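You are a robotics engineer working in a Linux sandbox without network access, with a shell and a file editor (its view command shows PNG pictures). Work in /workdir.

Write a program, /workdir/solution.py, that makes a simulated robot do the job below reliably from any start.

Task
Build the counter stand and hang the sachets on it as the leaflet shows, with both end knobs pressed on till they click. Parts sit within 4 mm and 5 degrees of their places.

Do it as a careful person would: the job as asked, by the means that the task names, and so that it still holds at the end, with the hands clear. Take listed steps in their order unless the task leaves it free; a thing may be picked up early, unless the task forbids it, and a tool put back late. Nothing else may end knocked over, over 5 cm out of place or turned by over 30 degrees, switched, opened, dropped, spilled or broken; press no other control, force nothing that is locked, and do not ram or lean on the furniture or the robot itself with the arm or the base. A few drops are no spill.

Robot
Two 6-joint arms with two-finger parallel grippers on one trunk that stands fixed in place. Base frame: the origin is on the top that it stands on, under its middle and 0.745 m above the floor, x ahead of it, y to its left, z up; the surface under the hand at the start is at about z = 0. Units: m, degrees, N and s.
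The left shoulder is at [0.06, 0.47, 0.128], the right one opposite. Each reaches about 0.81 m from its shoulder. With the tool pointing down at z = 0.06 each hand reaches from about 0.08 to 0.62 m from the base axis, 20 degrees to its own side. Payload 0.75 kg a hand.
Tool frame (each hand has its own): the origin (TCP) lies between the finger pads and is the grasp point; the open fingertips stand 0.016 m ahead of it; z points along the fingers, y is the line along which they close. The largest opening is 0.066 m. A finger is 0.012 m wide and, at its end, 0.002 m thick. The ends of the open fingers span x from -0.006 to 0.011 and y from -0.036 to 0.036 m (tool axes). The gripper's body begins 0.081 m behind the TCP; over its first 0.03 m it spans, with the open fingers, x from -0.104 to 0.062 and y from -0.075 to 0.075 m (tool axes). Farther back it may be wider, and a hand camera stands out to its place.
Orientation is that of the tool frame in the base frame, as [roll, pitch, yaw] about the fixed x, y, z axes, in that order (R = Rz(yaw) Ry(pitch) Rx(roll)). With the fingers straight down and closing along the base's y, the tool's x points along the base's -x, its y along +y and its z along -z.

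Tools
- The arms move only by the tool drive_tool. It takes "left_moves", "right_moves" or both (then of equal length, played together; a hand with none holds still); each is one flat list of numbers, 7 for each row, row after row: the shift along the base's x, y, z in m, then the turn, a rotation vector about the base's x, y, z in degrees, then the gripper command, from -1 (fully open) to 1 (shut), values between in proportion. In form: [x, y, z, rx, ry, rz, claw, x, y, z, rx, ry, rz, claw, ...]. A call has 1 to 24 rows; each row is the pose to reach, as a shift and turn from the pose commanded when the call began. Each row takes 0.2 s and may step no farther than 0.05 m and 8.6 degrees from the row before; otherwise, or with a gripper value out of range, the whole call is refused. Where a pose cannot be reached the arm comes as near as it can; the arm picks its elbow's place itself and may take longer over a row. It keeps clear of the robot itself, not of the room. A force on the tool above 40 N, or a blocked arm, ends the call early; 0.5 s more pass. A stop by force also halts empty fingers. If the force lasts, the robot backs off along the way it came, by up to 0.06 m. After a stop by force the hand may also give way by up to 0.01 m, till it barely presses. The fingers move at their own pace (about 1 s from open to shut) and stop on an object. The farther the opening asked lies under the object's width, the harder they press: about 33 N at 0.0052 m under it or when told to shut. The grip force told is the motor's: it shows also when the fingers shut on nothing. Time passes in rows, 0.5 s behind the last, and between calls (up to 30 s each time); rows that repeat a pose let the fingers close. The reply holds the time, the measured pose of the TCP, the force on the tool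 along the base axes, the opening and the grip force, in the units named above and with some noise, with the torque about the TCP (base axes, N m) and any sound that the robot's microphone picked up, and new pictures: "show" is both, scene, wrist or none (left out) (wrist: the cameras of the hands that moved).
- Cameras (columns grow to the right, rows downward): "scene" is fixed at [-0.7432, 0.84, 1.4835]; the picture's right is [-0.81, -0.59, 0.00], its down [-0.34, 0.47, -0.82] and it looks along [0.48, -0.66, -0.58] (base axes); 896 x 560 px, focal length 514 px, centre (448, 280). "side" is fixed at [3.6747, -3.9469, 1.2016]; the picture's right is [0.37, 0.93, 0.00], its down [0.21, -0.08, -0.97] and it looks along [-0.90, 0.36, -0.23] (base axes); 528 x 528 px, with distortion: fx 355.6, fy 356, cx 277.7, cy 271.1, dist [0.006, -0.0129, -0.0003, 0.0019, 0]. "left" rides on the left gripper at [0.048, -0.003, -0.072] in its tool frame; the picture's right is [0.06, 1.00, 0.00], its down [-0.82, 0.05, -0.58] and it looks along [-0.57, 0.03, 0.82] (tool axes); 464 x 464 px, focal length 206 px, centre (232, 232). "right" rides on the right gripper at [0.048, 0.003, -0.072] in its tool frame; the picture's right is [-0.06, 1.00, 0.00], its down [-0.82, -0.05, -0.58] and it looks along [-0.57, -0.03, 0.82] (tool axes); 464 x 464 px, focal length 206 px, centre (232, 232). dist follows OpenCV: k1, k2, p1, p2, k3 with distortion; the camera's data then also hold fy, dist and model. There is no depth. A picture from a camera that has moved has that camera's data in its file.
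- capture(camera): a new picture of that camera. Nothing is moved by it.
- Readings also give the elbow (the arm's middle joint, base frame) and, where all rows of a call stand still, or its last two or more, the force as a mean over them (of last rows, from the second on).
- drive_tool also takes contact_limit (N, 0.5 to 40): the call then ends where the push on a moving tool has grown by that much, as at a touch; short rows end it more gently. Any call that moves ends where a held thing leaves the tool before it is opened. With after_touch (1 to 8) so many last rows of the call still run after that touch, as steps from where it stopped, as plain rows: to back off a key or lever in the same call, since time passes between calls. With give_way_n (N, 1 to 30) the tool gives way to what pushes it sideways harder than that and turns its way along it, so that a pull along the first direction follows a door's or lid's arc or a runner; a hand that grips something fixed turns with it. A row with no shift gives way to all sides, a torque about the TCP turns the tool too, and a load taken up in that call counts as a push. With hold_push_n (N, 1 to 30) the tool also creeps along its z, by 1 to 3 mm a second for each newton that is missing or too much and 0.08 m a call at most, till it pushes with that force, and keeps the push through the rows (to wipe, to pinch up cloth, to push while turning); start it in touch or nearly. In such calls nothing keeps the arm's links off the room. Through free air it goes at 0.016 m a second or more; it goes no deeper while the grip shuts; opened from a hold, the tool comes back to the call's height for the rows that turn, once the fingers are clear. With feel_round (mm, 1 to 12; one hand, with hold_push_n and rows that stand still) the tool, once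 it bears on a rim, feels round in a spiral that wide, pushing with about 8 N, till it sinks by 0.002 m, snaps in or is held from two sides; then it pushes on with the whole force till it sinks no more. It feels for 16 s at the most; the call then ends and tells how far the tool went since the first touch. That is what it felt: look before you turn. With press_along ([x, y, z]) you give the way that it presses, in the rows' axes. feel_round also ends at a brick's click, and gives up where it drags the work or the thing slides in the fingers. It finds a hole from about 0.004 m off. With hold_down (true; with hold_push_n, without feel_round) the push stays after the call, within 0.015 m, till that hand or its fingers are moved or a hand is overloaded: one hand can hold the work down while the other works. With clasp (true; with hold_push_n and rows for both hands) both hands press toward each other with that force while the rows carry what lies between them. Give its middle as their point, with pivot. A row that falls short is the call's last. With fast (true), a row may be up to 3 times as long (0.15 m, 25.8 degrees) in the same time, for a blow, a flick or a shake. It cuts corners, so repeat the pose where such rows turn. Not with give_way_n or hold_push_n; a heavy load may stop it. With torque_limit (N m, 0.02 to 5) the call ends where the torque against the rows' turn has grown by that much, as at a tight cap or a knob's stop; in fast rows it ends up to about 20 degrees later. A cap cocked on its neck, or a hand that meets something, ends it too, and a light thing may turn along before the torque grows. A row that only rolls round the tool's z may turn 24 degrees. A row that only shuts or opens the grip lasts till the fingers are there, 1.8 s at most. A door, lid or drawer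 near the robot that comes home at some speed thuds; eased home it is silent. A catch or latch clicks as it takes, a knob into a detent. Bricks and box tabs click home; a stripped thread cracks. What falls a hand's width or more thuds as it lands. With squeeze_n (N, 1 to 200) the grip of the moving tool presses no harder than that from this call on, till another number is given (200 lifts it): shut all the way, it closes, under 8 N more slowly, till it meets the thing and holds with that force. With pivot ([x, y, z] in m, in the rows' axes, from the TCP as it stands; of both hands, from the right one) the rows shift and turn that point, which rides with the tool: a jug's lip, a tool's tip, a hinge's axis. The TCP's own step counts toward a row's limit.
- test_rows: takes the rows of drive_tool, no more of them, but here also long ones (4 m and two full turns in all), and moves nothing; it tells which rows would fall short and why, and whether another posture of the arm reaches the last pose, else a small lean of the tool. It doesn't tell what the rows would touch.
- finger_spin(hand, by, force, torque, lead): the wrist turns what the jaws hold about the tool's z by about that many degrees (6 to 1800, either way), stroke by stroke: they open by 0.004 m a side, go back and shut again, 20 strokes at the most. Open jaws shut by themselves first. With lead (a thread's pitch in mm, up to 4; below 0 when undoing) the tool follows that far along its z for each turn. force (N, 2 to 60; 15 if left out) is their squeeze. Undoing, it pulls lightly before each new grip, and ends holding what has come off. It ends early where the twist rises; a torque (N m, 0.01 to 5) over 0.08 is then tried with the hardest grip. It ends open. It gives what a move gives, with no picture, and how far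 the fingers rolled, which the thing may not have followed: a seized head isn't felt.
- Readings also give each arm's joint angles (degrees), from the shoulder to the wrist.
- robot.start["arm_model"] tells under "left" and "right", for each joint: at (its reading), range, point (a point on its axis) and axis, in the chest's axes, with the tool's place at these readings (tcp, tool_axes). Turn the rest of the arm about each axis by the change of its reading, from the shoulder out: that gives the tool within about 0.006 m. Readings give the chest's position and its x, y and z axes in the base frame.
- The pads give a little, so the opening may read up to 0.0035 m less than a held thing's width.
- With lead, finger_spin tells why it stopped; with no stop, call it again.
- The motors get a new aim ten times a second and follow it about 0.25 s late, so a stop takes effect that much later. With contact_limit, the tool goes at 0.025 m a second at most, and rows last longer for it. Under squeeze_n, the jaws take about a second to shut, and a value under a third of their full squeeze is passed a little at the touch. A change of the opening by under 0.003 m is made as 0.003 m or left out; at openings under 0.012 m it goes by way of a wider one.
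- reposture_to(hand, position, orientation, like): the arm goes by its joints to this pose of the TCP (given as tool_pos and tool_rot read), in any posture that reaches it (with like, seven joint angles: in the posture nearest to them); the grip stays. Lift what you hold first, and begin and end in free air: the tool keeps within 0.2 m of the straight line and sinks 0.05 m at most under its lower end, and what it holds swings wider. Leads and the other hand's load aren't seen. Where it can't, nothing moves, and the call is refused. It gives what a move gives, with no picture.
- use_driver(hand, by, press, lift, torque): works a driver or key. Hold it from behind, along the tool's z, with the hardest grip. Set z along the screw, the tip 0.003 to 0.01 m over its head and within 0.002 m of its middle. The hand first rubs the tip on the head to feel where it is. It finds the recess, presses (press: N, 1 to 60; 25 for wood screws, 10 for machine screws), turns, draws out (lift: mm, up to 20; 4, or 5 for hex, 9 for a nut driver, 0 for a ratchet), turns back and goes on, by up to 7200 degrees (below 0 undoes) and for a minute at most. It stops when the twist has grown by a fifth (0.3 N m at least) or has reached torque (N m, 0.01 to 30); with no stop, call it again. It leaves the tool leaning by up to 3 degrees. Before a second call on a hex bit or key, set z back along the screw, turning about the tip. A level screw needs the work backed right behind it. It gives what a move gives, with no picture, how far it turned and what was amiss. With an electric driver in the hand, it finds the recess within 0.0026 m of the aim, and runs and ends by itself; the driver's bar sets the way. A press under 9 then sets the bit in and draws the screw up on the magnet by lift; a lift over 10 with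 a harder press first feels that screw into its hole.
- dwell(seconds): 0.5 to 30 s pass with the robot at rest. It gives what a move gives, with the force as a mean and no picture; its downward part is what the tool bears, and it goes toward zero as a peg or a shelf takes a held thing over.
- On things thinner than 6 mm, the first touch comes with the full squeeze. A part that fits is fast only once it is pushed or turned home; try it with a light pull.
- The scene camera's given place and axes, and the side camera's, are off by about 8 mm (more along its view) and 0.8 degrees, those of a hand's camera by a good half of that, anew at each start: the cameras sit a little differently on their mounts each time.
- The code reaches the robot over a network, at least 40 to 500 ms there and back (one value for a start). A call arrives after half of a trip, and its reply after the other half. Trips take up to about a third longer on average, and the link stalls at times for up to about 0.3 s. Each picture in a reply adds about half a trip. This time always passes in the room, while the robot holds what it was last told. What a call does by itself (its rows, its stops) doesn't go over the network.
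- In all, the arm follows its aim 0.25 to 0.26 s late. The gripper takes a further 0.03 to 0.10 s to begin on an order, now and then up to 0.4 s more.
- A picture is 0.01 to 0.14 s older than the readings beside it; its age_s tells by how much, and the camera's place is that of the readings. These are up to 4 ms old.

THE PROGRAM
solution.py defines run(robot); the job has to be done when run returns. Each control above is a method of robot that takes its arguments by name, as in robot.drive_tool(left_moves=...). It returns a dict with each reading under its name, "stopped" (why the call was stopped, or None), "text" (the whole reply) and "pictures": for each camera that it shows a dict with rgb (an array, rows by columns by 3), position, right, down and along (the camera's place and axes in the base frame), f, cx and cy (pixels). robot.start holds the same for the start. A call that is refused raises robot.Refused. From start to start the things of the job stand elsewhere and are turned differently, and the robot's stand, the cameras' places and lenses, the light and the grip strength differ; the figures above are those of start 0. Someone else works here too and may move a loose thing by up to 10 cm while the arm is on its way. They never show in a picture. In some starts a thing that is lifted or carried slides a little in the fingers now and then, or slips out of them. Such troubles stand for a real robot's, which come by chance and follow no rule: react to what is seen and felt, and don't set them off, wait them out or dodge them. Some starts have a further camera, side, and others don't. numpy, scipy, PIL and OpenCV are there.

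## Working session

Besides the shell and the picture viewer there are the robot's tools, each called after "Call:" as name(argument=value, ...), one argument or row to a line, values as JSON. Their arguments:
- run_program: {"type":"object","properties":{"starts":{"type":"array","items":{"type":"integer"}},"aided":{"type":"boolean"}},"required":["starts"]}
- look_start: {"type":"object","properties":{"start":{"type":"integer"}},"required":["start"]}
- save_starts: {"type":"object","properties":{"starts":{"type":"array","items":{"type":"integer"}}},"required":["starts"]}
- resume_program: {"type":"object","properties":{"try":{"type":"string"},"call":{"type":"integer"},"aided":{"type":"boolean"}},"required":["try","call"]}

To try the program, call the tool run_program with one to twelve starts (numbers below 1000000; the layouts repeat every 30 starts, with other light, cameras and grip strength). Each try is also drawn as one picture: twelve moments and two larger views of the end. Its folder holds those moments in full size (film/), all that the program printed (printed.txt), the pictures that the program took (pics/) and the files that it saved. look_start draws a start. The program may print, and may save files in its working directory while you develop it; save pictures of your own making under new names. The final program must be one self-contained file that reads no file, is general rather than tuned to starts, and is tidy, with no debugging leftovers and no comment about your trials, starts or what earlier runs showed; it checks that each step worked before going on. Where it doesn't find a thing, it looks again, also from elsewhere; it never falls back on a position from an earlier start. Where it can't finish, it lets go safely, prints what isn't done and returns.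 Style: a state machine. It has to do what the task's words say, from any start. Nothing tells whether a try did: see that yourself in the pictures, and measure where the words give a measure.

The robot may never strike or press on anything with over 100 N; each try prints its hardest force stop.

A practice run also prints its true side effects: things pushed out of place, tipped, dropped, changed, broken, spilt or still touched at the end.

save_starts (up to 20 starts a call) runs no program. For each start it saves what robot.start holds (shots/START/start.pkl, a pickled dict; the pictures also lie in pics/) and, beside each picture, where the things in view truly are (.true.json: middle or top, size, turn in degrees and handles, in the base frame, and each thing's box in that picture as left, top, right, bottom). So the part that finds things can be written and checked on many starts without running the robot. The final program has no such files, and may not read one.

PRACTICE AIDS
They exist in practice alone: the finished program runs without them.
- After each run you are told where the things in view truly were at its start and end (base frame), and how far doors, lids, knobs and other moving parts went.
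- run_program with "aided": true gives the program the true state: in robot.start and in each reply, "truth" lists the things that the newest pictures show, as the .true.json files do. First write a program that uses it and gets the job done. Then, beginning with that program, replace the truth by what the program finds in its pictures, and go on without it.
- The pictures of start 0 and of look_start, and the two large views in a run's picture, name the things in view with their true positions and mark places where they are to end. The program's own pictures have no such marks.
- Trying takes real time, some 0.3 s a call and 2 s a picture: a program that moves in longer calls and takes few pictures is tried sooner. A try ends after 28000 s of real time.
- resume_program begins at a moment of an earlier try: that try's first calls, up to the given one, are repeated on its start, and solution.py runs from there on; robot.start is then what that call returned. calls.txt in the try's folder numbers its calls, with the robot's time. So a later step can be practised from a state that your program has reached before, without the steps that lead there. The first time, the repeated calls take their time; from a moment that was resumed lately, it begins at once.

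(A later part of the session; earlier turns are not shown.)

```bash
cd /workdir; cat src/80_job.py
```

```text
# ----------------------------------------------------------------------------
# The job, as a state machine: each state does one thing and returns the next.
# ----------------------------------------------------------------------------
FOOT_DRAG, FOOT_LIFT = 9.0, 6.0                 # N at the pin while the foot is swung
SHOVE_PRESS = 4.0                               # N on a sachet that is dragged
KNOB_PUSHES = ((10, 0), (16, 0), (21, 0), (25, 0), (28, 3), (32, 4), (36, 5), (39, 5))     # N down and sideways, till the knob clicks
KNOB_BACK, SLID_OFF = 23 * MM, 7 * MM          # how far the open hand backs off a knob; how far the tips stray at most on its dome
TRIALS = [radius * MM * np.array([math.cos(2.4 * k), math.sin(2.4 * k)])       # how far aside each trial on a pin is made
          for k, radius in enumerate((0, 0, 1.5, 1.8, 2, 2.3))]
SWEEP = [np.array([x, y, 0]) for x in (0.16, 0.36) for y in (-0.42, -0.22, -0.05, 0.05, 0.22, 0.42)]
SWEEP += [np.array([0.02, y, 0]) for y in (-0.2, 0.2)]
SLIDES = np.array([-25, -12, 12, 25]) * MM      # by which a sachet that is seen edge on may be moved and still seem in place
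TALLEST = 0.14      # of the loose things; the hands stay over it while one is lost


def levelled(T, about):
    """A pose that is nearly upright, set quite upright about a point of the thing."""
    return turned(T, swing(T[:3, 2], EZ), apply(T, about)) if T[2, 2] > math.cos(4 * DEG) else T


def aslant(thing):
    """Whether a thing leans on something."""
    return min(abs(angle(thing.T[:3, 2], EZ) - tilt * DEG) for tilt in RESTS[thing.shape]) > 20 * DEG


def gripping(arm, grasp):
    return max(grasp.width - 4.5 * MM, 0.8 * MM) < arm.width < grasp.width + 3 * MM


def covers_hole(arm):
    """Whether the fingers pinch a sachet so near its hole that the peg would meet them."""
    hole = apply(arm.grip, SACHET_HOLE_Z * EZ)
    return (norm((FINGER_BALLS[:, :3] - hole)[:, ::2]) - FINGER_BALLS[:, 3]).min() < PEG_RADIUS + 1.5 * MM


class Job:
    MOST_TROUBLES = 25

    def __init__(self, robot):
        self.rig = Rig(robot)
        self.arms, self.bench = self.rig.arms, Bench(self.rig)
        self.planner, self.places = Planner(self.bench), leaflet()
        self.carry = self.seat = self.swing = None
        self.watched, self.unchecked, self.doubts = False, False, []
        self.troubles = self.setbacks = self.swings = self.corrections = self.presses = 0

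    def run(self, state):
        while state:
            try:
                state = state()
            except Trouble as trouble:
                self.note(trouble)
                state = self.recover if self.troubles < self.MOST_TROUBLES else self.finish

    def note(self, trouble):
        print("Trouble:", trouble)
        self.troubles += 1

    # Moves.
    def travel(self, hand, onward, opening):
        """Takes a hand, clear of everything, to the start of a joint path; the other hand makes way if need be."""
        arm, other = self.arms[hand], self.arms[other_hand(hand)]
        width = arm.width if arm.held else max(opening, arm.width)
        for making_way in (False, True):
            if making_way:
                self.rest(other.hand)
            cloud = arm_cloud(other, other.q, other.width)
            if Room(arm, [cloud]).gaps(onward, width, True).min() > 0.02:
                route = self.bench.room(hand, extra=[cloud]).route(arm.q, onward[0], width, making_way)
                if route is not None:
                    return self.run_route(arm, route, opening)
        raise Trouble("no clear way was found for the %s hand" % hand)

    def run_route(self, arm, route, opening):
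        arm.opening = opening
        rows = [paced({arm.hand: part}, STEADY if clearance < 0.025 else 0.03 if arm.held else FAST)[arm.hand] for part, clearance in route]
        self.rig.follow({arm.hand: np.vstack(rows)})
        if arm.adrift:
            self.rig.synchronise(arm.hand)
        if arm.held:
            arm.held.T = arm.tool @ arm.grip

    def rest(self, hand):
        arm, other = self.arms[hand], self.arms[other_hand(hand)]
        if np.abs(arm.q - rest_joints(arm)).max() > 2 * DEG:
            route = self.bench.room(hand, extra=[arm_cloud(other, other.q, other.width)]).route(arm.q, rest_joints(arm), arm.width)
            if route is None:
                raise Trouble("the %s hand finds no clear way back" % hand)
            self.run_route(arm, route, arm.opening)

    def approach(self, hand, opening, *poses):
        """Travels to the first of the tool poses, with the way through the others free of the other arm."""
        self.travel(hand, self.arms[hand].line(*poses), opening)

    def watch(self, hand, target, points, extra=(), screens=(), floor=0.0, **wishes):
        """Brings a hand's camera to see the points; tells whether it could."""
        arm, other = self.arms[hand], self.arms[other_hand(hand)]
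        room = self.bench.room(hand, extra=[arm_cloud(other, other.q, other.width), *extra], floor=floor)
        for goal in self.planner.vantage(hand, target, points, room, screens, **wishes):
            route = room.route(arm.q, goal, arm.width, thorough=False)
            if route is not None:
                self.run_route(arm, route, arm.opening)
                return True
        return False

    def take(self, hand, thing, grasp, stance, onward=()):
        """Brings a hand down on a thing, steering by its camera, and closes it; gives the tool pose aimed at."""
        arm, rig = self.arms[hand], self.rig
        tips = apply(grasp.G, (FINGER_X, 0, FINGER_TIP - 8 * MM))
        self.bench.views = []
        self.approach(hand, grasp.opening, shifted(stance @ grasp.G, HOVER * EZ), stance @ grasp.G, *onward)
        for rise, reach in ((0.025, 1.3), (0, 0.5)):
            view = self.bench.look(hand)
            thing.T, expected = levelled(thing.T, thing.shape.middle), thing.middle
            slides = SLIDES if rise and thing.shape is SACHET and thing.upright else ()
            seen = self.bench.sight(thing, [view], loose_freedom(thing.shape, reach, 0.3), slides=slides)
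            thing.lost = not seen or norm(thing.middle - expected) > 11 * MM
            SHOT(self, [view], apply(thing.T, tips))  #dev
            if thing.lost:
                self.bench.decoys += [expected] * (not seen)
                raise Trouble("the %s is not where it was" % thing)
            thing.T = spun_like(thing.shape, thing.T, stance)
            goal = shifted(levelled(thing.T, tips) @ grasp.G, rise * EZ)
            rig.move(hand, shifted(goal, (arm.tool[2, 3] - goal[2, 3]) * 0.7 * EZ), goal)
        rig.settle(hand, goal, np.zeros(3), 1.2 * MM)
        if gap(arm.tool, goal)[0] > 4.5 * MM:
            self.planner.failures += [self.carry] * 2 * bool(self.carry)
            thing.snags.append(apply(arm.tool, box([FINGER_X], np.array([-0.5, 0.5]) * (arm.width + 2 * MM), [FINGER_TIP])))
            rig.move(hand, shifted(arm.tool, HOVER * EZ))
            raise Trouble("the %s hand does not get to the %s" % (hand, thing))
        rig.set_fingers(hand, 0.0, grasp.squeeze)
        LOG("grip", arm.width / MM, grasp.width / MM, (arm.tool[:3, 3] - goal[:3, 3]) / MM)  #dev
        if not gripping(arm, grasp):
            thing.lost = True
            rig.set_fingers(hand, grasp.opening)
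            rig.move(hand, shifted(arm.tool, HOVER * EZ))
            raise Trouble("the fingers did not close on the %s" % thing)
        thing.snags = []
        return goal

    def draw_off(self):
        """Takes the held thing off the pins or the peg, if it is on them; tells whether it was."""
        arm, place = self.arms[self.carry.hand], self.carry.place
        arm.held.T = arm.tool @ arm.grip
        way = place.way_out(arm.held) if place else []
        if way:
            here = place.miss(arm.held).mean(0) * (place.along == 0, 0, 1)
            self.rig.move(arm.hand, *[shifted(arm.tool, place.seat()[:3, :3] @ (shift - here)) for shift in way], speed=CREEP, free=False)
        return bool(way)

    def let_go(self, back=None):
        """Opens the hand and draws it back, the usual way for its grasp or by a given shift."""
        arm = self.arms[self.carry.hand]
        back = HOVER * (arm.tool @ arm.grip)[:3, :3] @ arm.grasp.back if back is None else back
        arm.held = None
        self.rig.set_fingers(arm.hand, arm.grasp.opening)
        self.rig.move(arm.hand, shifted(arm.tool, back), speed=SLOW * 1.5)

    # Looks.
    def stand(self):
        return [place.thing for place in self.places if place.thing and place.shape not in (SACHET, KNOB)]

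    def hung(self):
        return [place for place in self.places if place.thing and place.shape is SACHET]

    def vacant(self):
        """The vacant places of the first step that is not done."""
        vacant = [place for place in self.places if place.thing is None]
        return [place for place in vacant if place.step == vacant[0].step]

    def sense(self, reach=0.3):
        """Looks with both hands at the carried thing and at what is to bear it; a knob is all but hidden by the fingers."""
        hand, thing, place = self.carry.hand, self.carry.thing, self.carry.place
        target, held = apply(place.seat(), place.holes.mean(0)), self.arms[hand].held
        supports = [support.thing for support in place.supports if support.shape is not FOOT]
        for reach in (reach, 1.2, 2.5):
            views = [self.bench.look(h) for h in (hand, other_hand(hand))[:1 + self.watched]]
            seen = self.bench.align(views, self.stand(), supports + [thing] * (not held), target, reach)
            SHOT(self, views, target)  #dev
            if seen - {thing} and (thing in seen or held and thing.shape is KNOB):
                return
        if not seen - {thing}:
            self.doubts = [self.foot().middle]
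            raise Trouble("the stand is not seen where it was")
        thing.lost = not held
        raise Trouble("the %s is not seen %s" % (thing, "in the hand" if held else "on the stand"))

    def observe(self, anew):
        """Brings the free hand to see the held thing and its place, if `anew` from another side than before, and looks."""
        _, hand, thing, grasp, _, goal, place = self.carry
        arm, other, final = self.arms[hand], self.arms[other_hand(hand)], goal @ inv(self.arms[hand].grip)
        way = arm.line(arm.tool, final, shifted(final, HOVER * goal[:3, :3] @ grasp.back))
        holes = sorted(apply(place.seat() @ pose(place.poised), place.holes), key=lambda hole: norm(hole - SHOULDER[other.hand]))
        own, former = (holes[0] - (looker.tool @ looker.model.mount())[:3, 3] for looker in (arm, other))
        self.watched = self.watch(
            other.hand, 0.8 * holes[0] + 0.2 * holes[-1], np.vstack([hole + 12 * MM * SPHERE for hole in holes[:1] + holes]),
            [arm_cloud(arm, way[::3], grasp.opening)],
            hand_planes(arm.tool, arm.width) + [planes for seen in self.bench.present() if seen is not thing for planes in seen.planes()],
            unlike=[unit(own), unit(own * (1, 1, 0)), *[unit(former), unit(former * (1, 1, 0))] * anew])
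        self.sense(1.0)
        self.sense(0.6)

    def aim(self, seat, shift):
        """The tool pose that has the held thing at a shift from its seat."""
        arm = self.arms[self.carry.hand]
        return arm.bias @ spun_like(arm.held.shape, seat @ pose(shift), arm.held.T) @ inv(arm.grip)

    def look_over(self, spots):
        """Views of the spots from high up, each from another side than those before."""
        views = []
        for k, spot in enumerate(spots):
            hands = sorted(HANDS, key=lambda hand: norm(spot - SHOULDER[hand]) + 0.12 * (hand == HANDS[k % 2]))
            sights = [unit(spot - view.eye) for view in self.bench.views + views if norm((spot - view.eye)[:2]) < 0.3]
            points = spot + 0.08 * SPHERE * (1, 1, 0)
            screens = [planes for thing in self.stand() for planes in thing.planes()]
            for hand in hands:
                if self.watch(hand, spot, points, screens=screens, floor=TALLEST, unlike=sights[-4:], distance=0.3, pitch=60 * DEG):
                    views.append(self.bench.look(hand))
                    break
        return views

    # States.
    def survey(self):
        self.bench.survey()
        return self.choose

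    def choose(self):
        """Decides what is next: to look for a thing, to check the work, or to go on with the first step that is not done."""
        vacant, self.carry, self.setbacks = self.vacant(), None, 0
        if self.doubts or self.sought():
            return self.search
        loose = [thing for thing in self.bench.loose(self.places) if not thing.lost]
        if self.unchecked and self.hung() and all(place.shape is not SACHET for place in vacant):
            self.carry = cheapest(self.planner.parking(thing) for thing in loose if aslant(thing))
            return self.pick if self.carry else self.inspect
        if not any(place.takes(thing) for place in vacant for thing in loose):
            return self.finish
        if vacant[0].shape is FOOT:
            return self.clear_way
        move = self.planner.next_move(self.places, vacant)
        if isinstance(move, Shove):
            return functools.partial(self.shove, move)
        self.carry = move
        return self.pick

    def sought(self):
        """The lost things that are worth another search; those that are needed now are worth more."""
        return [thing for thing in self.bench.things
                if thing.lost and thing.searches < 2 + 2 * any(place.takes(thing) for place in self.vacant())]

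    def search(self):
        """Looks around where things went missing or went wrong, and the next time all over the bench."""
        bench, sought = self.bench, self.sought()
        near = self.doubts + [thing.middle for thing in sought if not thing.searches]
        spots = [point * (1, 1, 0) + 0.04 * axis_rot(2, k * math.pi / 2) @ EX for point in near[:2] for k in range(4)]
        self.doubts = []
        for thing in sought:
            thing.searches += 1
        views = self.look_over(spots or SWEEP)
        bench.review(views, bench.loose(self.places[1:] if len(self.stand()) == 1 else self.places))
        for place, thing in itertools.product(self.vacant(), sought):
            if place.takes(thing) and place.shape is not FOOT and not place.thing:
                if thing.lost:
                    thing.T = place.seat()
                    thing.lost = not bench.sight(thing, best_views(thing, views), loose_freedom(thing.shape, 1.5, 0.5), least=0.4)
                if not thing.lost and place.holds(thing) and place.shape is not KNOB:
                    place.admit(thing)
        SHOT(self, views, np.zeros(3))  #dev
        return self.choose

    def foot(self):
        return next(thing for thing in self.bench.things if thing.shape is FOOT)

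    def clear_way(self):
        """Plans how the heavy foot is walked round to face the robot, and stands aside what is in its way."""
        foot, planner = self.foot(), self.planner
        yaw = yaw_of(foot.T[:3, 0])
        astray = max(abs(foot.T[0, 3] - STAND_X) / 0.03, abs(wrap(math.pi - yaw)) / (9 * DEG))
        if astray > 1 + 0.25 * max(self.swings - 3, 0):
            walks = planner.walks(foot)
            self.swing = cheapest(planner.swing(foot, walk) for walk in walks if walk.cost < walks[0].cost + 1.5)
            walk = self.swing or walks[0]
            swept, later = ([Thing(FOOT, foot.colour, T) for T in poses] for poses in (walk.path, walk.later))
            others = [thing for thing in self.bench.loose(self.places) if thing is not foot]
            for thing in sorted(others, key=lambda thing: -thing.middle[2]):
                if (covered([thing]) & covered(swept, 0.008)).any():
                    self.carry = planner.parking(thing, keep_out=covered(swept + later, 0.04))
                    if self.carry:
                        return self.pick
            if self.swing:
                return self.walk
            if astray > 2:
                pins = np.vstack([apply(T, box([0], [walk.y], (0.04, 0.08, 0.12))) for T in walk.path[:4]])
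                self.carry = planner.clearing(pins, others, covered(swept + later, 0.07))
                if self.carry:
                    return self.pick
        foot.T, self.places[0].thing = flat_pose(*foot.T[:2, 3], 0, yaw), foot
        return self.choose

    def walk(self):
        """Swings one end of the foot by its pin, easing its weight."""
        foot, rig, (_, _, path, _, hand, grasp) = self.foot(), self.rig, self.swing
        arm = self.arms[hand]
        self.swings += 1
        grip = inv(path[0]) @ self.take(hand, foot, grasp, path[0], path[1:] @ grasp.G)
        try:
            rig.drag(hand, path @ grip, FOOT_DRAG, FOOT_LIFT)
        except Trouble as trouble:
            self.note(trouble)
            rig.bumps = []
        foot.T, foot.lost = path[norm((path @ grip - arm.tool)[:, :3, 3]).argmin()], True
        rig.set_fingers(hand, grasp.opening)
        rig.move(hand, shifted(arm.tool, HOVER * EZ), speed=STEADY)
        view = self.bench.look(hand)
        foot.lost = not self.bench.sight(foot, [view], freedom(5 * MM, 2 * MM, 0.3 * DEG, 2.5 * DEG))
        SHOT(self, [view], foot.middle)  #dev
        LOG("foot", foot.T[:2, 3] / MM, yaw_of(foot.T[:3, 0]) / DEG, "planned", path[-1][:2, 3] / MM, yaw_of(path[-1][:3, 0]) / DEG)  #dev
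        return self.choose

    def shove(self, plan):
        """Moves a thing out of a tight spot with the fingertips; where it has got to is then looked for."""
        _, hand, thing, (entry, start, end, away), press, goal = plan
        thing.shoves += 1
        self.bench.views = []
        self.approach(hand, SHOVE_GAP, entry, start, end, away)
        self.rig.move(hand, start, free=False)
        thing.T, thing.lost, thing.snags = goal, True, []
        self.rig.drag(hand, np.array([blend(start, end, share) for share in np.linspace(0, 1, 8)]), 1 + 2 * press, -SHOVE_PRESS * press)
        SHOT(self, [self.bench.look(hand)], thing.middle)  #dev
        self.rig.move(hand, away, free=False)
        return self.choose

    def pick(self):
        _, hand, thing, grasp, stance, _, place = self.carry
        arm = self.arms[hand]
        goal = self.take(hand, thing, grasp, stance)
        arm.held, arm.grasp, self.rig.clicks, self.presses = thing, grasp, 0, 0
        arm.grip = shifted(inv(grasp.G), (inv(arm.tool) @ goal)[:3, 3] * (1, 0, 1))
        if not self.draw_off():
            self.rig.move(hand, shifted(arm.tool, HOVER * EZ), speed=STEADY)
        seen = self.bench.measure_grip(arm)
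        if not gripping(arm, grasp):
            raise Trouble("the %s did not stay in the hand" % thing)
        if not seen and thing.misgrips < 2 and goal[2, 3] < TALLEST:
            self.rig.move(hand, goal, free=False)
            self.let_go(HOVER * EZ)
            thing.T, thing.lost, thing.misgrips = stance, True, thing.misgrips + 1
            raise Trouble("the %s does not sit in the hand as it should" % thing)
        return self.bring if place else self.park

    def park(self):
        """Sets the held thing down on the bench."""
        hand, goal = self.carry.hand, self.carry.goal
        arm, thing = self.arms[hand], self.carry.thing
        self.approach(hand, 0.0, shifted(goal, HOVER * EZ) @ inv(arm.grip), goal @ inv(arm.grip))
        self.bench.measure_grip(arm)
        self.rig.move(hand, shifted(goal, 8 * MM * EZ) @ inv(arm.grip))
        self.rig.move(hand, shifted(goal, -3 * MM * EZ) @ inv(arm.grip), speed=CREEP, free=False)
        thing.T, thing.parked = arm.tool @ arm.grip, thing.parked + 1
        LOG("parked at", thing.T[:3, 3] / MM)  #dev
        thing.T[2, 3] = goal[2, 3]
        self.let_go()
        view = self.bench.look(hand)
        thing.lost = not self.bench.sight(thing, [view], loose_freedom(thing.shape, 1.0, 0.4))
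        SHOT(self, [view], thing.middle)  #dev
        return self.choose

    def bring(self):
        """Carries the thing to just before its place, and the other hand to where it sees both."""
        hand, place = self.carry.hand, self.carry.place
        arm, seat = self.arms[hand], place.seat()
        final = self.carry.goal @ inv(arm.grip)
        self.approach(hand, 0.0, shifted(final, apply(seat, place.ready) - self.carry.goal[:3, 3]), final)
        for arm in self.arms.values():
            arm.bias = np.eye(4)
        self.observe(anew=self.setbacks > 0)
        return self.engage

    def engage(self):
        """Lines the holes up with the pins or the peg and tries them on, a little aside if they bear on the tips."""
        hand, thing, place = self.carry.hand, self.carry.thing, self.carry.place
        for attempt, step in enumerate(TRIALS):
            aside = np.insert(step, place.along, 0)
            for _ in range(4 if attempt < 2 else 2):
                self.rig.move(hand, self.aim(place.seat(), place.poised + aside))
                self.sense()
                miss = place.miss(thing, place.poised + aside)
                LOG("poised", miss / MM, angle(thing.T[:3, 2], EZ) / DEG)  #dev
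                if norm(np.delete(miss, place.along, 1)).max() < place.play and np.abs(miss[:, place.along]).max() < 2.5 * MM:
                    break
            if thing.shape is SACHET and covers_hole(self.arms[hand]):
                self.setbacks += 1
                raise Trouble("the fingers cover the hole of the %s" % thing)
            self.seat = place.seat() @ pose(aside)
            for stage in place.entry:
                self.rig.move(hand, *[self.aim(self.seat, shift) for shift in stage], speed=CREEP, free=False)
                self.sense()
                miss = place.miss(thing, stage[-1])
                LOG("entry", miss / MM, angle(thing.T[:3, 2], EZ) / DEG)  #dev
                if miss[:, place.along].max() > 3.5 * MM or norm(np.delete(miss, place.along, 1)).max() > 5 * MM:
                    break
            else:
                return self.release if thing.shape is KNOB or underhand(thing.shape, self.carry.grasp) else self.lower
            self.draw_off()
            if attempt in (1, 3):
                self.observe(anew=True)
            else:
                self.sense(1.2)
        raise Trouble("the %s does not go on" % thing)

    def lower(self):
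        """Runs the thing home."""
        hand, thing, place = self.carry.hand, self.carry.thing, self.carry.place
        way = place.onward
        for _ in range(3):
            self.rig.move(hand, *[self.aim(self.seat, shift) for shift in way], speed=CREEP, free=False)
            self.sense()
            miss = place.miss(thing)[:, place.along]
            LOG("home", place.miss(thing) / MM, angle(thing.T[:3, 2], EZ) / DEG)  #dev
            if np.abs(miss).max() < {SACHET: 1.2, POST: 5}.get(thing.shape, 3) * MM:
                break
            way = [way[-1] - 0.6 * np.clip(miss.mean(), -3 * MM, 3 * MM) * np.eye(3)[place.along]]
        if norm(place.miss(thing)).max() > 7 * MM:
            raise Trouble("the %s does not go home" % thing)
        return self.release

    def release(self):
        thing, place = self.carry.thing, self.carry.place
        if thing.shape is KNOB:
            if self.rig.clicks:
                place.admit(thing)
            self.let_go(-KNOB_BACK * self.arms[self.carry.hand].tool[:3, 2])
            return self.check if place.thing else self.press
        self.let_go()
        if underhand(thing.shape, self.carry.grasp):
            thing.T = spun_like(thing.shape, place.seat(), thing.T)
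        return self.check

    def press(self):
        """Sets the fingertips on the knob's dome and presses harder and harder, and sways it if it jams, till it clicks."""
        hand, knob, place = self.carry.hand, self.carry.thing, self.carry.place
        arm, rig = self.arms[hand], self.rig
        knob.T, self.presses = place.seat() @ pose(2 * MM * EZ), self.presses + 1
        touch = self.planner.touch(hand, knob)
        LOG("touch lean", angle(touch.G[:3, 2], -EZ) / DEG, gap(arm.tool, knob.T @ touch.G)[1] / DEG)  #dev
        rig.move(hand, shifted(arm.bias @ knob.T @ touch.G, DOME_HOVER * EZ))
        self.sense(0.6)
        rig.set_fingers(hand, touch.width)
        goal = arm.bias @ pose(knob.T[:3, 3], place.seat()[:3, :3]) @ touch.G
        rig.settle(hand, shifted(goal, 4 * MM * EZ), np.zeros(3), 1.2 * MM)
        rig.move(hand, goal, speed=CREEP, free=False)
        rest = arm.q
        try:
            for force, sway in KNOB_PUSHES:
                if rig.clicks or gap(arm.tool, goal)[0] > SLID_OFF:
                    break
                rig.push(hand, rest, -force * EZ, sway)
                LOG("push", force, sway, np.array(_S["reply"][hand + "_contact_force"]), (arm.tool - goal)[:3, 3] / MM, arm.width / MM)  #dev
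            SHOT(self, [self.bench.look(h) for h in HANDS], knob.middle)  #dev
            rig.push(hand, arm.q, np.zeros(3))
        except Trouble:
            rig.bumps = []
        if rig.clicks:
            place.admit(knob)
        rig.set_fingers(hand, touch.opening)
        rig.move(hand, shifted(goal, DOME_HOVER * EZ))
        if rig.clicks:
            return self.check
        if self.presses < 3:
            return self.press
        self.sense(1.2)
        raise Trouble("the knob does not click")

    def check(self):
        """Looks whether the thing sits in its place."""
        thing, place = self.carry.thing, self.carry.place
        if thing.shape is not KNOB:
            self.sense(1.5)
            LOG("left", place.miss(thing) / MM, gap(spun_like(thing.shape, place.seat(), thing.T), thing.T)[1] / DEG)  #dev
            if not place.holds(thing):
                self.sense(1.0)
                self.corrections += 1
                if not place.holds(thing) and (self.corrections < 8 or norm(place.miss(thing)).max() > 8 * MM):
                    raise Trouble("the %s does not sit in its place" % thing)
        place.admit(thing)
        self.unchecked |= thing.shape is SACHET or not self.vacant()
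        return self.choose

    def inspect(self):
        """Looks at the front of the stand with both hands; the place of a sachet that is gone or astray is vacant again."""
        row, self.unchecked = sorted(self.hung()[-len(PEG_YS):], key=lambda place: -place.thing.middle[1]), False
        for hand, near in zip(HANDS, (row[:2], row[2:])):
            holes = np.array([apply(place.thing.T, place.holes[0]) for place in near])
            screens = [planes for thing in self.stand() for planes in thing.planes()]
            if not self.watch(hand, holes.mean(0), np.vstack([hole + 15 * MM * SPHERE for hole in holes]), screens=screens,
                              unlike=[EX], pitch=45 * DEG):
                continue
            for reach in (1.0, 0.6):
                view = self.bench.look(hand)
                seen = self.bench.align([view], self.stand(), [place.thing for place in near], holes.mean(0), reach)
                SHOT(self, [view], holes.mean(0))  #dev
            for place in near:
                LOG("inspect", place, place.thing in seen, place.miss(place.thing) / MM, gap(spun_like(SACHET, place.seat(), place.thing.T), place.thing.T)[1] / DEG)  #dev
                thing = place.thing
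                thing.lost = thing not in seen and paint_match(thing, thing.T, [view], self.bench.present()) < 0.15
                if thing.lost or not place.holds(thing) and self.vacant() and self.corrections < 8 and self.planner.direct(thing, place):
                    print("The %s is not in its place any more." % thing)
                    place.thing, self.corrections = None, self.corrections + 1
        return self.choose

    def recover(self):
        """Goes on after a trouble: with what the hand still holds, or else from a new look at the bench."""
        carry, self.setbacks = self.carry, self.setbacks + 1
        self.planner.failures += [carry] * bool(carry)
        self.doubts, self.rig.bumps = self.doubts + self.rig.bumps, []
        arm = self.arms[carry.hand] if carry else None
        if arm and arm.held and arm.width < arm.grasp.width and not gripping(arm, arm.grasp):
            arm.held.T, arm.held.lost, arm.held = arm.tool @ arm.grip, True, None
            self.unchecked = True
        for empty in self.arms.values():
            if not empty.held and empty.opening == 0:
                self.rig.set_fingers(empty.hand, empty.width + 15 * MM)
        if not (arm and arm.held):
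            return self.choose
        if arm.held.shape is KNOB and self.rig.clicks and carry.place and carry.place.way_out(arm.held):
            return self.release
        self.draw_off()
        if not self.bench.measure_grip(arm) or self.setbacks > 1:
            self.carry = self.planner.parking(arm.held) or carry._replace(goal=carry.stance, place=None)
        return self.bring if self.carry.place else self.park

    def finish(self):
        """Sets down what is still held, takes the hands clear and tells what is not done."""
        for hand, arm in self.arms.items():
            try:
                if arm.held:
                    self.draw_off()
                    self.carry = self.planner.parking(arm.held) or self.carry._replace(goal=self.carry.stance, place=None)
                    self.park()
                self.rest(hand)
            except Trouble as trouble:
                self.note(trouble)
        undone = [str(place) for place in self.places if place.thing is None]
        print("Not done: " + "; ".join(undone) if undone else "The stand is built.")


def run(robot):
    job = Job(robot)
    job.run(job.survey)
```

```bash
cd /workdir; cat src/65_plan.py
```

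```text
# ----------------------------------------------------------------------------
# Planning: which hand takes what by which grasp, and from where to look.
# ----------------------------------------------------------------------------
Carry = namedtuple("Carry", "cost hand thing grasp stance goal place")      # no place: to be parked at the goal
Swing = namedtuple("Swing", "cost y path later hand grasp")     # the pin at y takes the foot along the path
Shove = namedtuple("Shove", "cost hand thing tools press goal")     # the tool poses: entry, start, end and exit
SHOVE_GAP = 8 * MM      # between the fingertips
SHOVE_AXES = hand_axes(*np.radians(box(range(0, 360, 30), (0, 25, 45, 62), (0, 180))).T)
FOOT_PIVOT = np.array([35, 125]) * MM       # the foot turns about this point of the end that is not pulled
STAND_X = 0.27      # where the line of pins is to be, so that both arms reach all of the stand


def other_hand(hand):
    return HANDS[1 - HANDS.index(hand)]


def cheapest(plans):
    return min((plan for plan in plans if plan and plan.cost < np.inf), key=lambda plan: plan.cost, default=None)


def lies_on(upper, lower):
    return not upper.upright and upper.middle[2] > lower.middle[2] and np.sum(covered([upper]) & covered([lower])) > 10


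def best_ends(room, grasps, poses, shifts):
    """For each grasp, the cost of the best of a thing's poses and that pose; the hand passes the shifts."""
    if not grasps:
        return np.zeros(0), poses[:0]
    tools = poses[None] @ np.array([grasp.G for grasp in grasps])[:, None]
    backs = np.einsum("pij,gj->gpi", poses[:, :3, :3], np.array([grasp.back for grasp in grasps]))
    ways = np.stack([shifted(tools, 0 * backs + shift) for shift in (np.zeros(3), *shifts(backs))], 2)
    costs = np.array([room.costs(way, grasp.opening) for way, grasp in zip(ways, grasps)])
    return costs.min(1), poses[costs.argmin(1)]


class Planner:
    def __init__(self, bench):
        self.bench, self.arms, self.failures = bench, bench.rig.arms, []

    def pick_ends(self, room, shape, T):
        return best_ends(room, grasps_of(shape, T), stances(shape, T), lambda back: (HOVER / 2 * EZ, (HOVER + 0.005) * EZ))

    def put_ends(self, room, grasps, shape, goal, ready):
        return best_ends(room, grasps, stances(shape, goal), lambda back: (ready / 2, ready, HOVER / 2 * back, HOVER * back))

    def mistrust(self, hand, thing, grasp):
        """What a grasp costs the more for having failed again and again."""
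        return 2 * max(sum((c.hand, c.thing) == (hand, thing) and np.allclose(c.grasp.G, grasp.G) for c in self.failures) - 1, 0)

    def joined(self, hand, thing, grasps, picks, puts, place):
        costs = picks[0] + puts[0] + [grasp.cost + self.mistrust(hand, thing, grasp) for grasp in grasps]
        if len(costs):
            k = costs.argmin()
            return Carry(costs[k], hand, thing, grasps[k], picks[1][k], puts[1][k], place)

    def place_ends(self, room, grasps, place):
        short = place.entry[-1][-1] * any(underhand(place.shape, grasp) for grasp in grasps)
        seat = place.seat() @ pose(short)
        return self.put_ends(room, grasps, place.shape, seat, seat[:3, :3] @ (place.ready - short))

    def direct(self, thing, place):
        """The best way to take a thing straight to its place."""
        if thing.shape in (SACHET, KNOB) and not thing.upright:
            return None
        grasps, plans = grasps_of(thing.shape, thing.T), []
        for hand in HANDS:
            room = self.bench.room(hand, without=[thing])
            picks = self.pick_ends(room, thing.shape, thing.T)
            if np.isfinite(picks[0]).any():
                plans.append(self.joined(hand, thing, grasps, picks, self.place_ends(room, grasps, place), place))
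        return cheapest(plans)

    def parking_poses(self, thing, tilt, keep_out, near):
        """For free spots on the bench top, the best first, the poses in which a thing can rest there."""
        bench, shape = self.bench, thing.shape
        taken = covered([other for other in bench.known() if other is not thing]) | ~bench.where | keep_out
        clear = ndimage.distance_transform_edt(np.pad(~taken, 1))[1:-1, 1:-1] * CELL
        worth = 1 + 8 * np.minimum(clear, 0.06) - norm(SPOTS - near[:2]) - 3 * np.maximum(SPOTS[..., 0] - 0.42, 0)
        yaws = np.arange(0, 360 / shape.symmetry if shape.symmetry else 1, 45) if tilt == 0 else np.arange(0, 360, 45)
        spots = SPOTS[clear > 0.026]
        for i in peaks(worth[clear > 0.026], spots, 40, 0.035):
            poses = [flat_pose(*spots[i], 0, yaw * DEG) @ resting(shape, tilt) for yaw in yaws]
            yield [T for T in poses if on_map(clear, apply(T, shape.cloud[::4])).min() > 0.014]

    def parking(self, thing, place=None, keep_out=False):
        """The best way to stand a thing where it can be taken again; failing that, to lay it where it can be stood up."""
        shape = thing.shape
        rooms = {hand: self.bench.room(hand, without=[thing]) for hand in HANDS}
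        holder = next((arm for arm in self.arms.values() if arm.held is thing), None)
        if holder:
            grasps, picks = [holder.grasp._replace(G=inv(holder.grip))], {holder.hand: (np.zeros(1), thing.T[None])}
        else:
            grasps = grasps_of(shape, thing.T)
            picks = {hand: self.pick_ends(rooms[hand], shape, thing.T) for hand in HANDS}
        picks = {hand: ends for hand, ends in picks.items() if np.isfinite(ends[0]).any()}
        near = place.seat()[:3, 3] - 0.15 * EX if place else thing.middle
        for tilt in RESTS[shape] if grasps and grasps[0].lying else [0]:
            later = grasps_of(shape, resting(shape, tilt))
            if tilt and shape is not HEADER:
                onward = dict.fromkeys(HANDS, np.array([0 if grasp.G[2, 2] < -0.6 else np.inf for grasp in later]))
            else:
                onward = {hand: np.array([grasp.cost for grasp in later])
                          + (self.place_ends(rooms[hand], later, place)[0] if place else 0) for hand in HANDS}
            takers, plans = [hand for hand in HANDS if np.isfinite(onward[hand]).any()], []
            for rank, goals in enumerate(self.parking_poses(thing, tilt, keep_out, near) if picks and takers else []):
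                for goal in goals:
                    first = cheapest(self.joined(hand, thing, grasps, picks[hand],
                                                 self.put_ends(rooms[hand], grasps, shape, goal, HOVER * EZ), None) for hand in picks)
                    if first:
                        then = min((self.pick_ends(rooms[hand], shape, goal)[0] + onward[hand]).min() for hand in takers)
                        plans.append(first._replace(cost=first.cost + then + 0.1 * rank))
                if cheapest(plans) and 0.1 * rank + 1.5 > cheapest(plans).cost:
                    break
            if cheapest(plans):
                return cheapest(plans)
        return None

    def next_move(self, places, vacant):
        """The next carry or shove toward filling the vacant places of one step, the farthest reach first."""
        loose = [thing for thing in self.bench.loose(places) if not thing.lost]

        def candidates(place):
            twin = [p for p in places if p is not place and p.thing is None and (p.shape, p.colour) == (place.shape, place.colour)]
            things = [thing for thing in loose if place.takes(thing)]
            things = [thing for thing in things if place.way_out(thing)] or things
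            here, there = [apply(places[0].thing.T, (0, p.y, 0))[1] for p in (place, (twin or [place])[0])]
            return sorted(things, key=lambda thing: (thing.middle[1] - here) ** 2 - 1.01 * bool(twin) * (thing.middle[1] - there) ** 2)

        def reach(place):
            return min([norm(place.seat()[:3, 3] - SHOULDER["left" if thing.middle[1] > 0 else "right"])
                        for thing in candidates(place)[:1]], default=0)

        for place in sorted(vacant, key=reach, reverse=True):
            for thing in candidates(place):
                carry = cheapest(self.parking(other, keep_out=covered([thing], 0.05)) for other in loose if lies_on(other, thing))
                if carry:
                    return carry
                carry = self.direct(thing, place)
                if not carry or carry.cost > 4:
                    relay = self.parking(thing, place)
                    carry = cheapest([carry, relay and relay._replace(cost=relay.cost + 2 + 3 * thing.parked)])
                if carry:
                    return carry
        for thing in candidates(vacant[0]):
            carry = self.clearing(thing.cloud(), [other for other in loose if other is not thing], covered([thing], 0.08))
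            move = carry or thing.shoves < 5 and not vacant[0].way_out(thing) and self.shove(thing)
            if move:
                return move
        for thing in candidates(vacant[0]):
            thing.lost, thing.snags = True, []
        raise Trouble("no way was found to do %s" % vacant[0])

    def clearing(self, points, things, keep_out):
        """A carry that takes the nearest of the things away from the points."""
        tree = cKDTree(points)
        for distance, _, thing in sorted((tree.query(thing.cloud()[::5])[0].min(), k, thing) for k, thing in enumerate(things)):
            carry = distance < 0.08 and self.parking(thing, keep_out=keep_out)
            if carry:
                return carry
        return None

    def shifts(self, thing, rooms):
        """The shifts for which a thing has room on the bench, each with how hard it then is to take, the best first."""
        bench, cloud, ground = self.bench, thing.cloud()[::2], ground_map(self.bench.things)
        others = cKDTree(np.vstack([other.cloud() for other in bench.present() if other is not thing]))
        shifts = []
        for way in axis_rot(2, yaw_of(thing.T[:3, 1]) + np.arange(12) * 30 * DEG) @ EX:
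            points = cloud + np.arange(10)[:, None, None] * 0.01 * way
            jams = np.sum((others.query(points + 3 * MM * EZ)[0] < 2.5 * MM) | (points[..., 2] < on_map(ground, points) - 3 * MM)
                          | ~on_map(bench.where | REAR, points), 1)
            for steps in (3, 6, 9):
                if jams[:steps + 1].max() <= jams[0] + 0.03 * len(cloud):
                    drop = on_map(ground, cloud).max() - on_map(ground, points[steps]).max()
                    goal = shifted(thing.T, 0.01 * steps * way - drop * EZ)
                    take = min(self.pick_ends(room, thing.shape, goal)[0].min(initial=9) for room in rooms)
                    above = apply(goal, thing.shape.middle) + np.outer((0.03, 0.08), EZ)
                    shifts.append((take - 30 * np.minimum(rooms[0].tree.query(above)[0], 0.07).sum() + 0.1 * steps, 0.01 * steps * way, goal))
        return sorted(shifts, key=lambda shift: shift[0])

    def shove(self, thing):
        """The best way to push a thing out of a tight spot with the fingertips, or to drag a lying sachet by pressing on it."""
        rooms, cloud = {hand: self.bench.room(hand, without=[thing]) for hand in HANDS}, thing.cloud()
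        around = {hand: self.bench.room(hand) for hand in HANDS}
        flat = thing.shape is SACHET and not thing.upright
        tops = [np.r_[point[:2], cloud[norm((cloud - point)[:, :2]) < 8 * MM, 2].max() - MM]
                for point in apply(thing.T, np.outer((15, 35, 55), EZ) * MM) if flat]
        low, back = on_map(ground_map(self.bench.things), cloud).max() + 4 * MM, -HOVER * SHOVE_AXES[..., 2]
        plans = []
        for cost, shift, goal in self.shifts(thing, list(rooms.values())):
            if cheapest(plans) and cheapest(plans).cost < cost + 1.5:
                break
            way = unit(shift)
            line = cloud[np.abs((cloud - thing.middle) @ np.cross(EZ, way)) < 9 * MM] - thing.middle
            behind = np.r_[(thing.middle + ((line @ way).min() - 14 * MM) * way)[:2], low]
            for (tip, press), hand in itertools.product([(top, True) for top in tops] + [(behind, False)], HANDS):
                start = pose(tip + 5 * MM * np.abs(SHOVE_AXES[:, 2, :1]) * EZ - SHOVE_AXES @ (FINGER_X, 0, FINGER_TIP), SHOVE_AXES)
                end = shifted(start, shift + 8 * MM * way * (not press))
                tools = np.stack([shifted(start, back), start, end, shifted(end, back)], 1)
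                inward = np.stack([shifted(start, share * back + 6 * MM * EZ * press) for share in (1, 0.4, 0)], 1)
                along = np.concatenate([tools, shifted(start, shift / 2)[:, None]], 1)
                costs = rooms[hand].costs(along, SHOVE_GAP) + around[hand].costs(inward, SHOVE_GAP, 2 * MM)
                plans.append(Shove(cost + costs.min() / 2 + (not press) * flat, hand, thing, tools[costs.argmin()], press, goal))
        return cheapest(plans)

    def touch(self, hand, knob):
        """The best way, near the present one, to set the fingertips on a knob's dome."""
        arm, other = self.arms[hand], self.arms[other_hand(hand)]
        room = self.bench.room(hand, without=[knob], extra=[arm_cloud(other, other.q, other.width)])
        touches = [touch._replace(G=inv(knob.T) @ T @ touch.G) for T in stances(KNOB, knob.T) for touch in DOME_TOUCHES]
        tools = arm.bias @ knob.T @ np.array([touch.G for touch in touches])
        costs = room.costs(np.stack([tools, shifted(tools, DOME_HOVER * EZ)], 1), touches[0].opening)
        turns = norm(rotvec(tools[:, :3, :3] @ arm.tool[:3, :3].T))
        return touches[np.argmin(np.minimum(costs, 20) + [8 * touch.cost for touch in touches] + turns + 30 * (turns > 40 * DEG))]

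    def walks(self, foot, count=12000):
        """Ways to walk the foot to its place, swinging one pin after the other: the best for each way to begin."""
        bench, rng, yaw = self.bench, np.random.default_rng(0), yaw_of(foot.T[:3, 0])
        turn = wrap(math.pi - yaw)
        stops = rng.uniform(min(0, turn) - 0.5, max(0, turn) + 0.5, (count, 5))
        stops[np.arange(5) >= rng.integers(0, 5, (count, 1))] = turn
        swings = np.diff(stops, prepend=0)
        sides = np.repeat(rng.choice((-1, 1), (count, 1)) * (-1) ** np.arange(5), 6, 1)
        ahead = np.exp(1j * (yaw + np.cumsum(np.repeat(swings / 6, 6, 1), 1)))
        origins = complex(*foot.T[:2, 3]) - np.cumsum(
            (FOOT_PIVOT[0] - 1j * sides * FOOT_PIVOT[1]) * np.diff(ahead, prepend=np.exp(1j * yaw)), 1)

        def nearest(taken, points):
            free = (ndimage.distance_transform_edt(~taken) - ndimage.distance_transform_edt(taken)) * CELL
            return on_map(free, np.stack([points.real, points.imag, 0 * points.real], -1))

        walls = (covered([thing for thing in bench.things if thing.shape is TRAY]) | ~bench.where
                 | covered([thing for thing in bench.present() if thing.upright and thing is not foot], 0.008))
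        tall = covered([thing for thing in bench.present() if thing.cloud()[:, 2].max() > 0.05]) | ROBOT_FEET
        pins = origins + 1j * sides * PIN_Y * ahead
        reach = np.min([np.abs(pins - complex(*shoulder[:2])) for shoulder in SHOULDER.values()], 0)
        rim = np.min([nearest(walls, origins + complex(x, y) * ahead) for x, y, _ in
                      box(FOOT.corners[:, 0].min() + np.array([0, 0.12]), np.linspace(-0.13, 0.13, 7), [0])], 0)
        strains = (40 * np.maximum(0.012 - rim, 0) + 6 * np.maximum(0.06 - nearest(tall, pins), 0)
                   + 12 * np.maximum(reach - 0.6, 0)) * np.repeat(swings != 0, 6, 1)
        costs = (np.sum(np.abs(swings) + 0.7 * (swings != 0), 1) + strains.sum(1)
                 + 1200 * (origins[:, -1].real - STAND_X) ** 2 + 8 * np.abs(origins[:, -1].imag) + 9 * (np.abs(swings[:, 0]) < 6 * DEG))
        walks = []
        for side, way in itertools.product((-1, 1), (-1, 1)):
            k = np.argmin(costs + 99 * ((sides[:, 0] != side) | (swings[:, 0] * way < 0)))
            angles = np.linspace(0, swings[k, 0], int(abs(swings[k, 0]) / (5 * DEG)) + 2)
            pivot = apply(foot.T, (FOOT_PIVOT[0], -sides[k, 0] * FOOT_PIVOT[1], 0))
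            path = np.array([turned(flat_pose(*foot.T[:2, 3], 0, yaw), axis_rot(2, a), pivot) for a in angles])
            later = [flat_pose(p.real, p.imag, 0, np.angle(h)) for p, h in zip(origins[k], ahead[k])]
            walks.append(Swing(costs[k], sides[k, 0] * PIN_Y, path, later, None, None))
        return sorted(walks, key=lambda walk: walk.cost)

    def swing(self, foot, walk):
        """The hand and the grasp on the pin, its pads square to the pull, for as much of a walk's first swing as can be."""
        grasps = [grasp._replace(G=shifted(grasp.G, walk.y * EY)) for grasp in STANDING_GRASPS[FOOT]]
        tools = walk.path[None] @ np.array([grasp.G for grasp in grasps])[:, None]
        left = np.linspace(1, 0, len(walk.path))
        plans = []
        for hand, arm in self.arms.items():
            room = self.bench.room(hand, without=[foot])
            low, high = (room.costs(shifted(tools, rise * EZ)[:, :, None], grasps[0].opening, 0.025, 7 * MM) for rise in (0, HOVER))
            low[:, 1:][~(np.abs(np.diff(arm.model.rough_joints(tools), axis=1)).max(-1) < 30 * DEG)] = np.inf
            costs = np.maximum(np.maximum.accumulate(low, 1), np.maximum(high, high[:, :1]))
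            costs = 0.3 * (costs + [[grasp.cost + 4 * grasp.G[1, 1] ** 2] for grasp in grasps]) + (left > 0) + 2 * left
            costs[:, :min(3, len(left) - 1)] = np.inf
            k, end = np.unravel_index(costs.argmin(), costs.shape)
            plans.append(walk._replace(cost=walk.cost + costs[k, end], path=walk.path[:end + 1], hand=hand, grasp=grasps[k]))
        return cheapest(plans)

    def vantage(self, hand, target, points, room, screens=(), unlike=(), distance=0.17, pitch=30 * DEG):
        """Joints, the best first, from which the hand's camera faces the target and sees the points.

        It should look from another side than along the `unlike` directions."""
        arm, mount = self.arms[hand], self.arms[hand].model.mount()
        far, down, around, roll = (a.ravel() for a in np.meshgrid(
            distance * np.array([0.85, 1.05, 1.3, 1.6]), np.radians([12, 25, 38, 52, 68]),
            np.arange(24) * 15 * DEG, np.arange(8) * 45 * DEG))
        axes = axis_rot(2, around) @ axis_rot(1, math.pi / 2 + down) @ axis_rot(2, roll)
        sights, R = axes[..., 2], axes @ axis_rot(1, 14 * DEG)
        eyes = target - far[:, None] * sights
        tools = pose(eyes - R @ mount[:3, 3], R)
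        q = arm.model.rough_joints(tools)
        cost = (strain(q) + 3 * np.log(far / distance) ** 2 + 4 * (far - distance) + 2 * (down - pitch) ** 2
                + 0.12 * np.nan_to_num(np.abs(q - arm.q)).sum(1))
        for sight in unlike:
            cost = cost + 2 * (sights @ sight) ** 4
        order = [k for k in np.argsort(cost)[:600] if cost[k] < np.inf]
        gaps = room.gaps(q[order], arm.opening) if order else []
        plans = []
        for k, clearance in [(k, clearance) for k, clearance in zip(order, gaps) if clearance > 0.018][:150]:
            ahead = apply(inv(tools[k] @ mount), points)
            unseen = ((np.abs(ahead[:, :2]).max(1) > ahead[:, 2]) | pierced(eyes[k], points, list(screens), 0.9)
                      | pierced(eyes[k], points, finger_planes(tools[k], arm.opening)))
            plans.append((cost[k] + 3.5 * unseen.mean() + 30 * max(0.035 - clearance, 0), k))
        goals = []
        for _, k in sorted(plans):
            if len(goals) < 6 and all(np.abs(q[k] - goal)[:3].max() > 6 * DEG for goal in goals):
                goals.append(q[k])
        return goals
```

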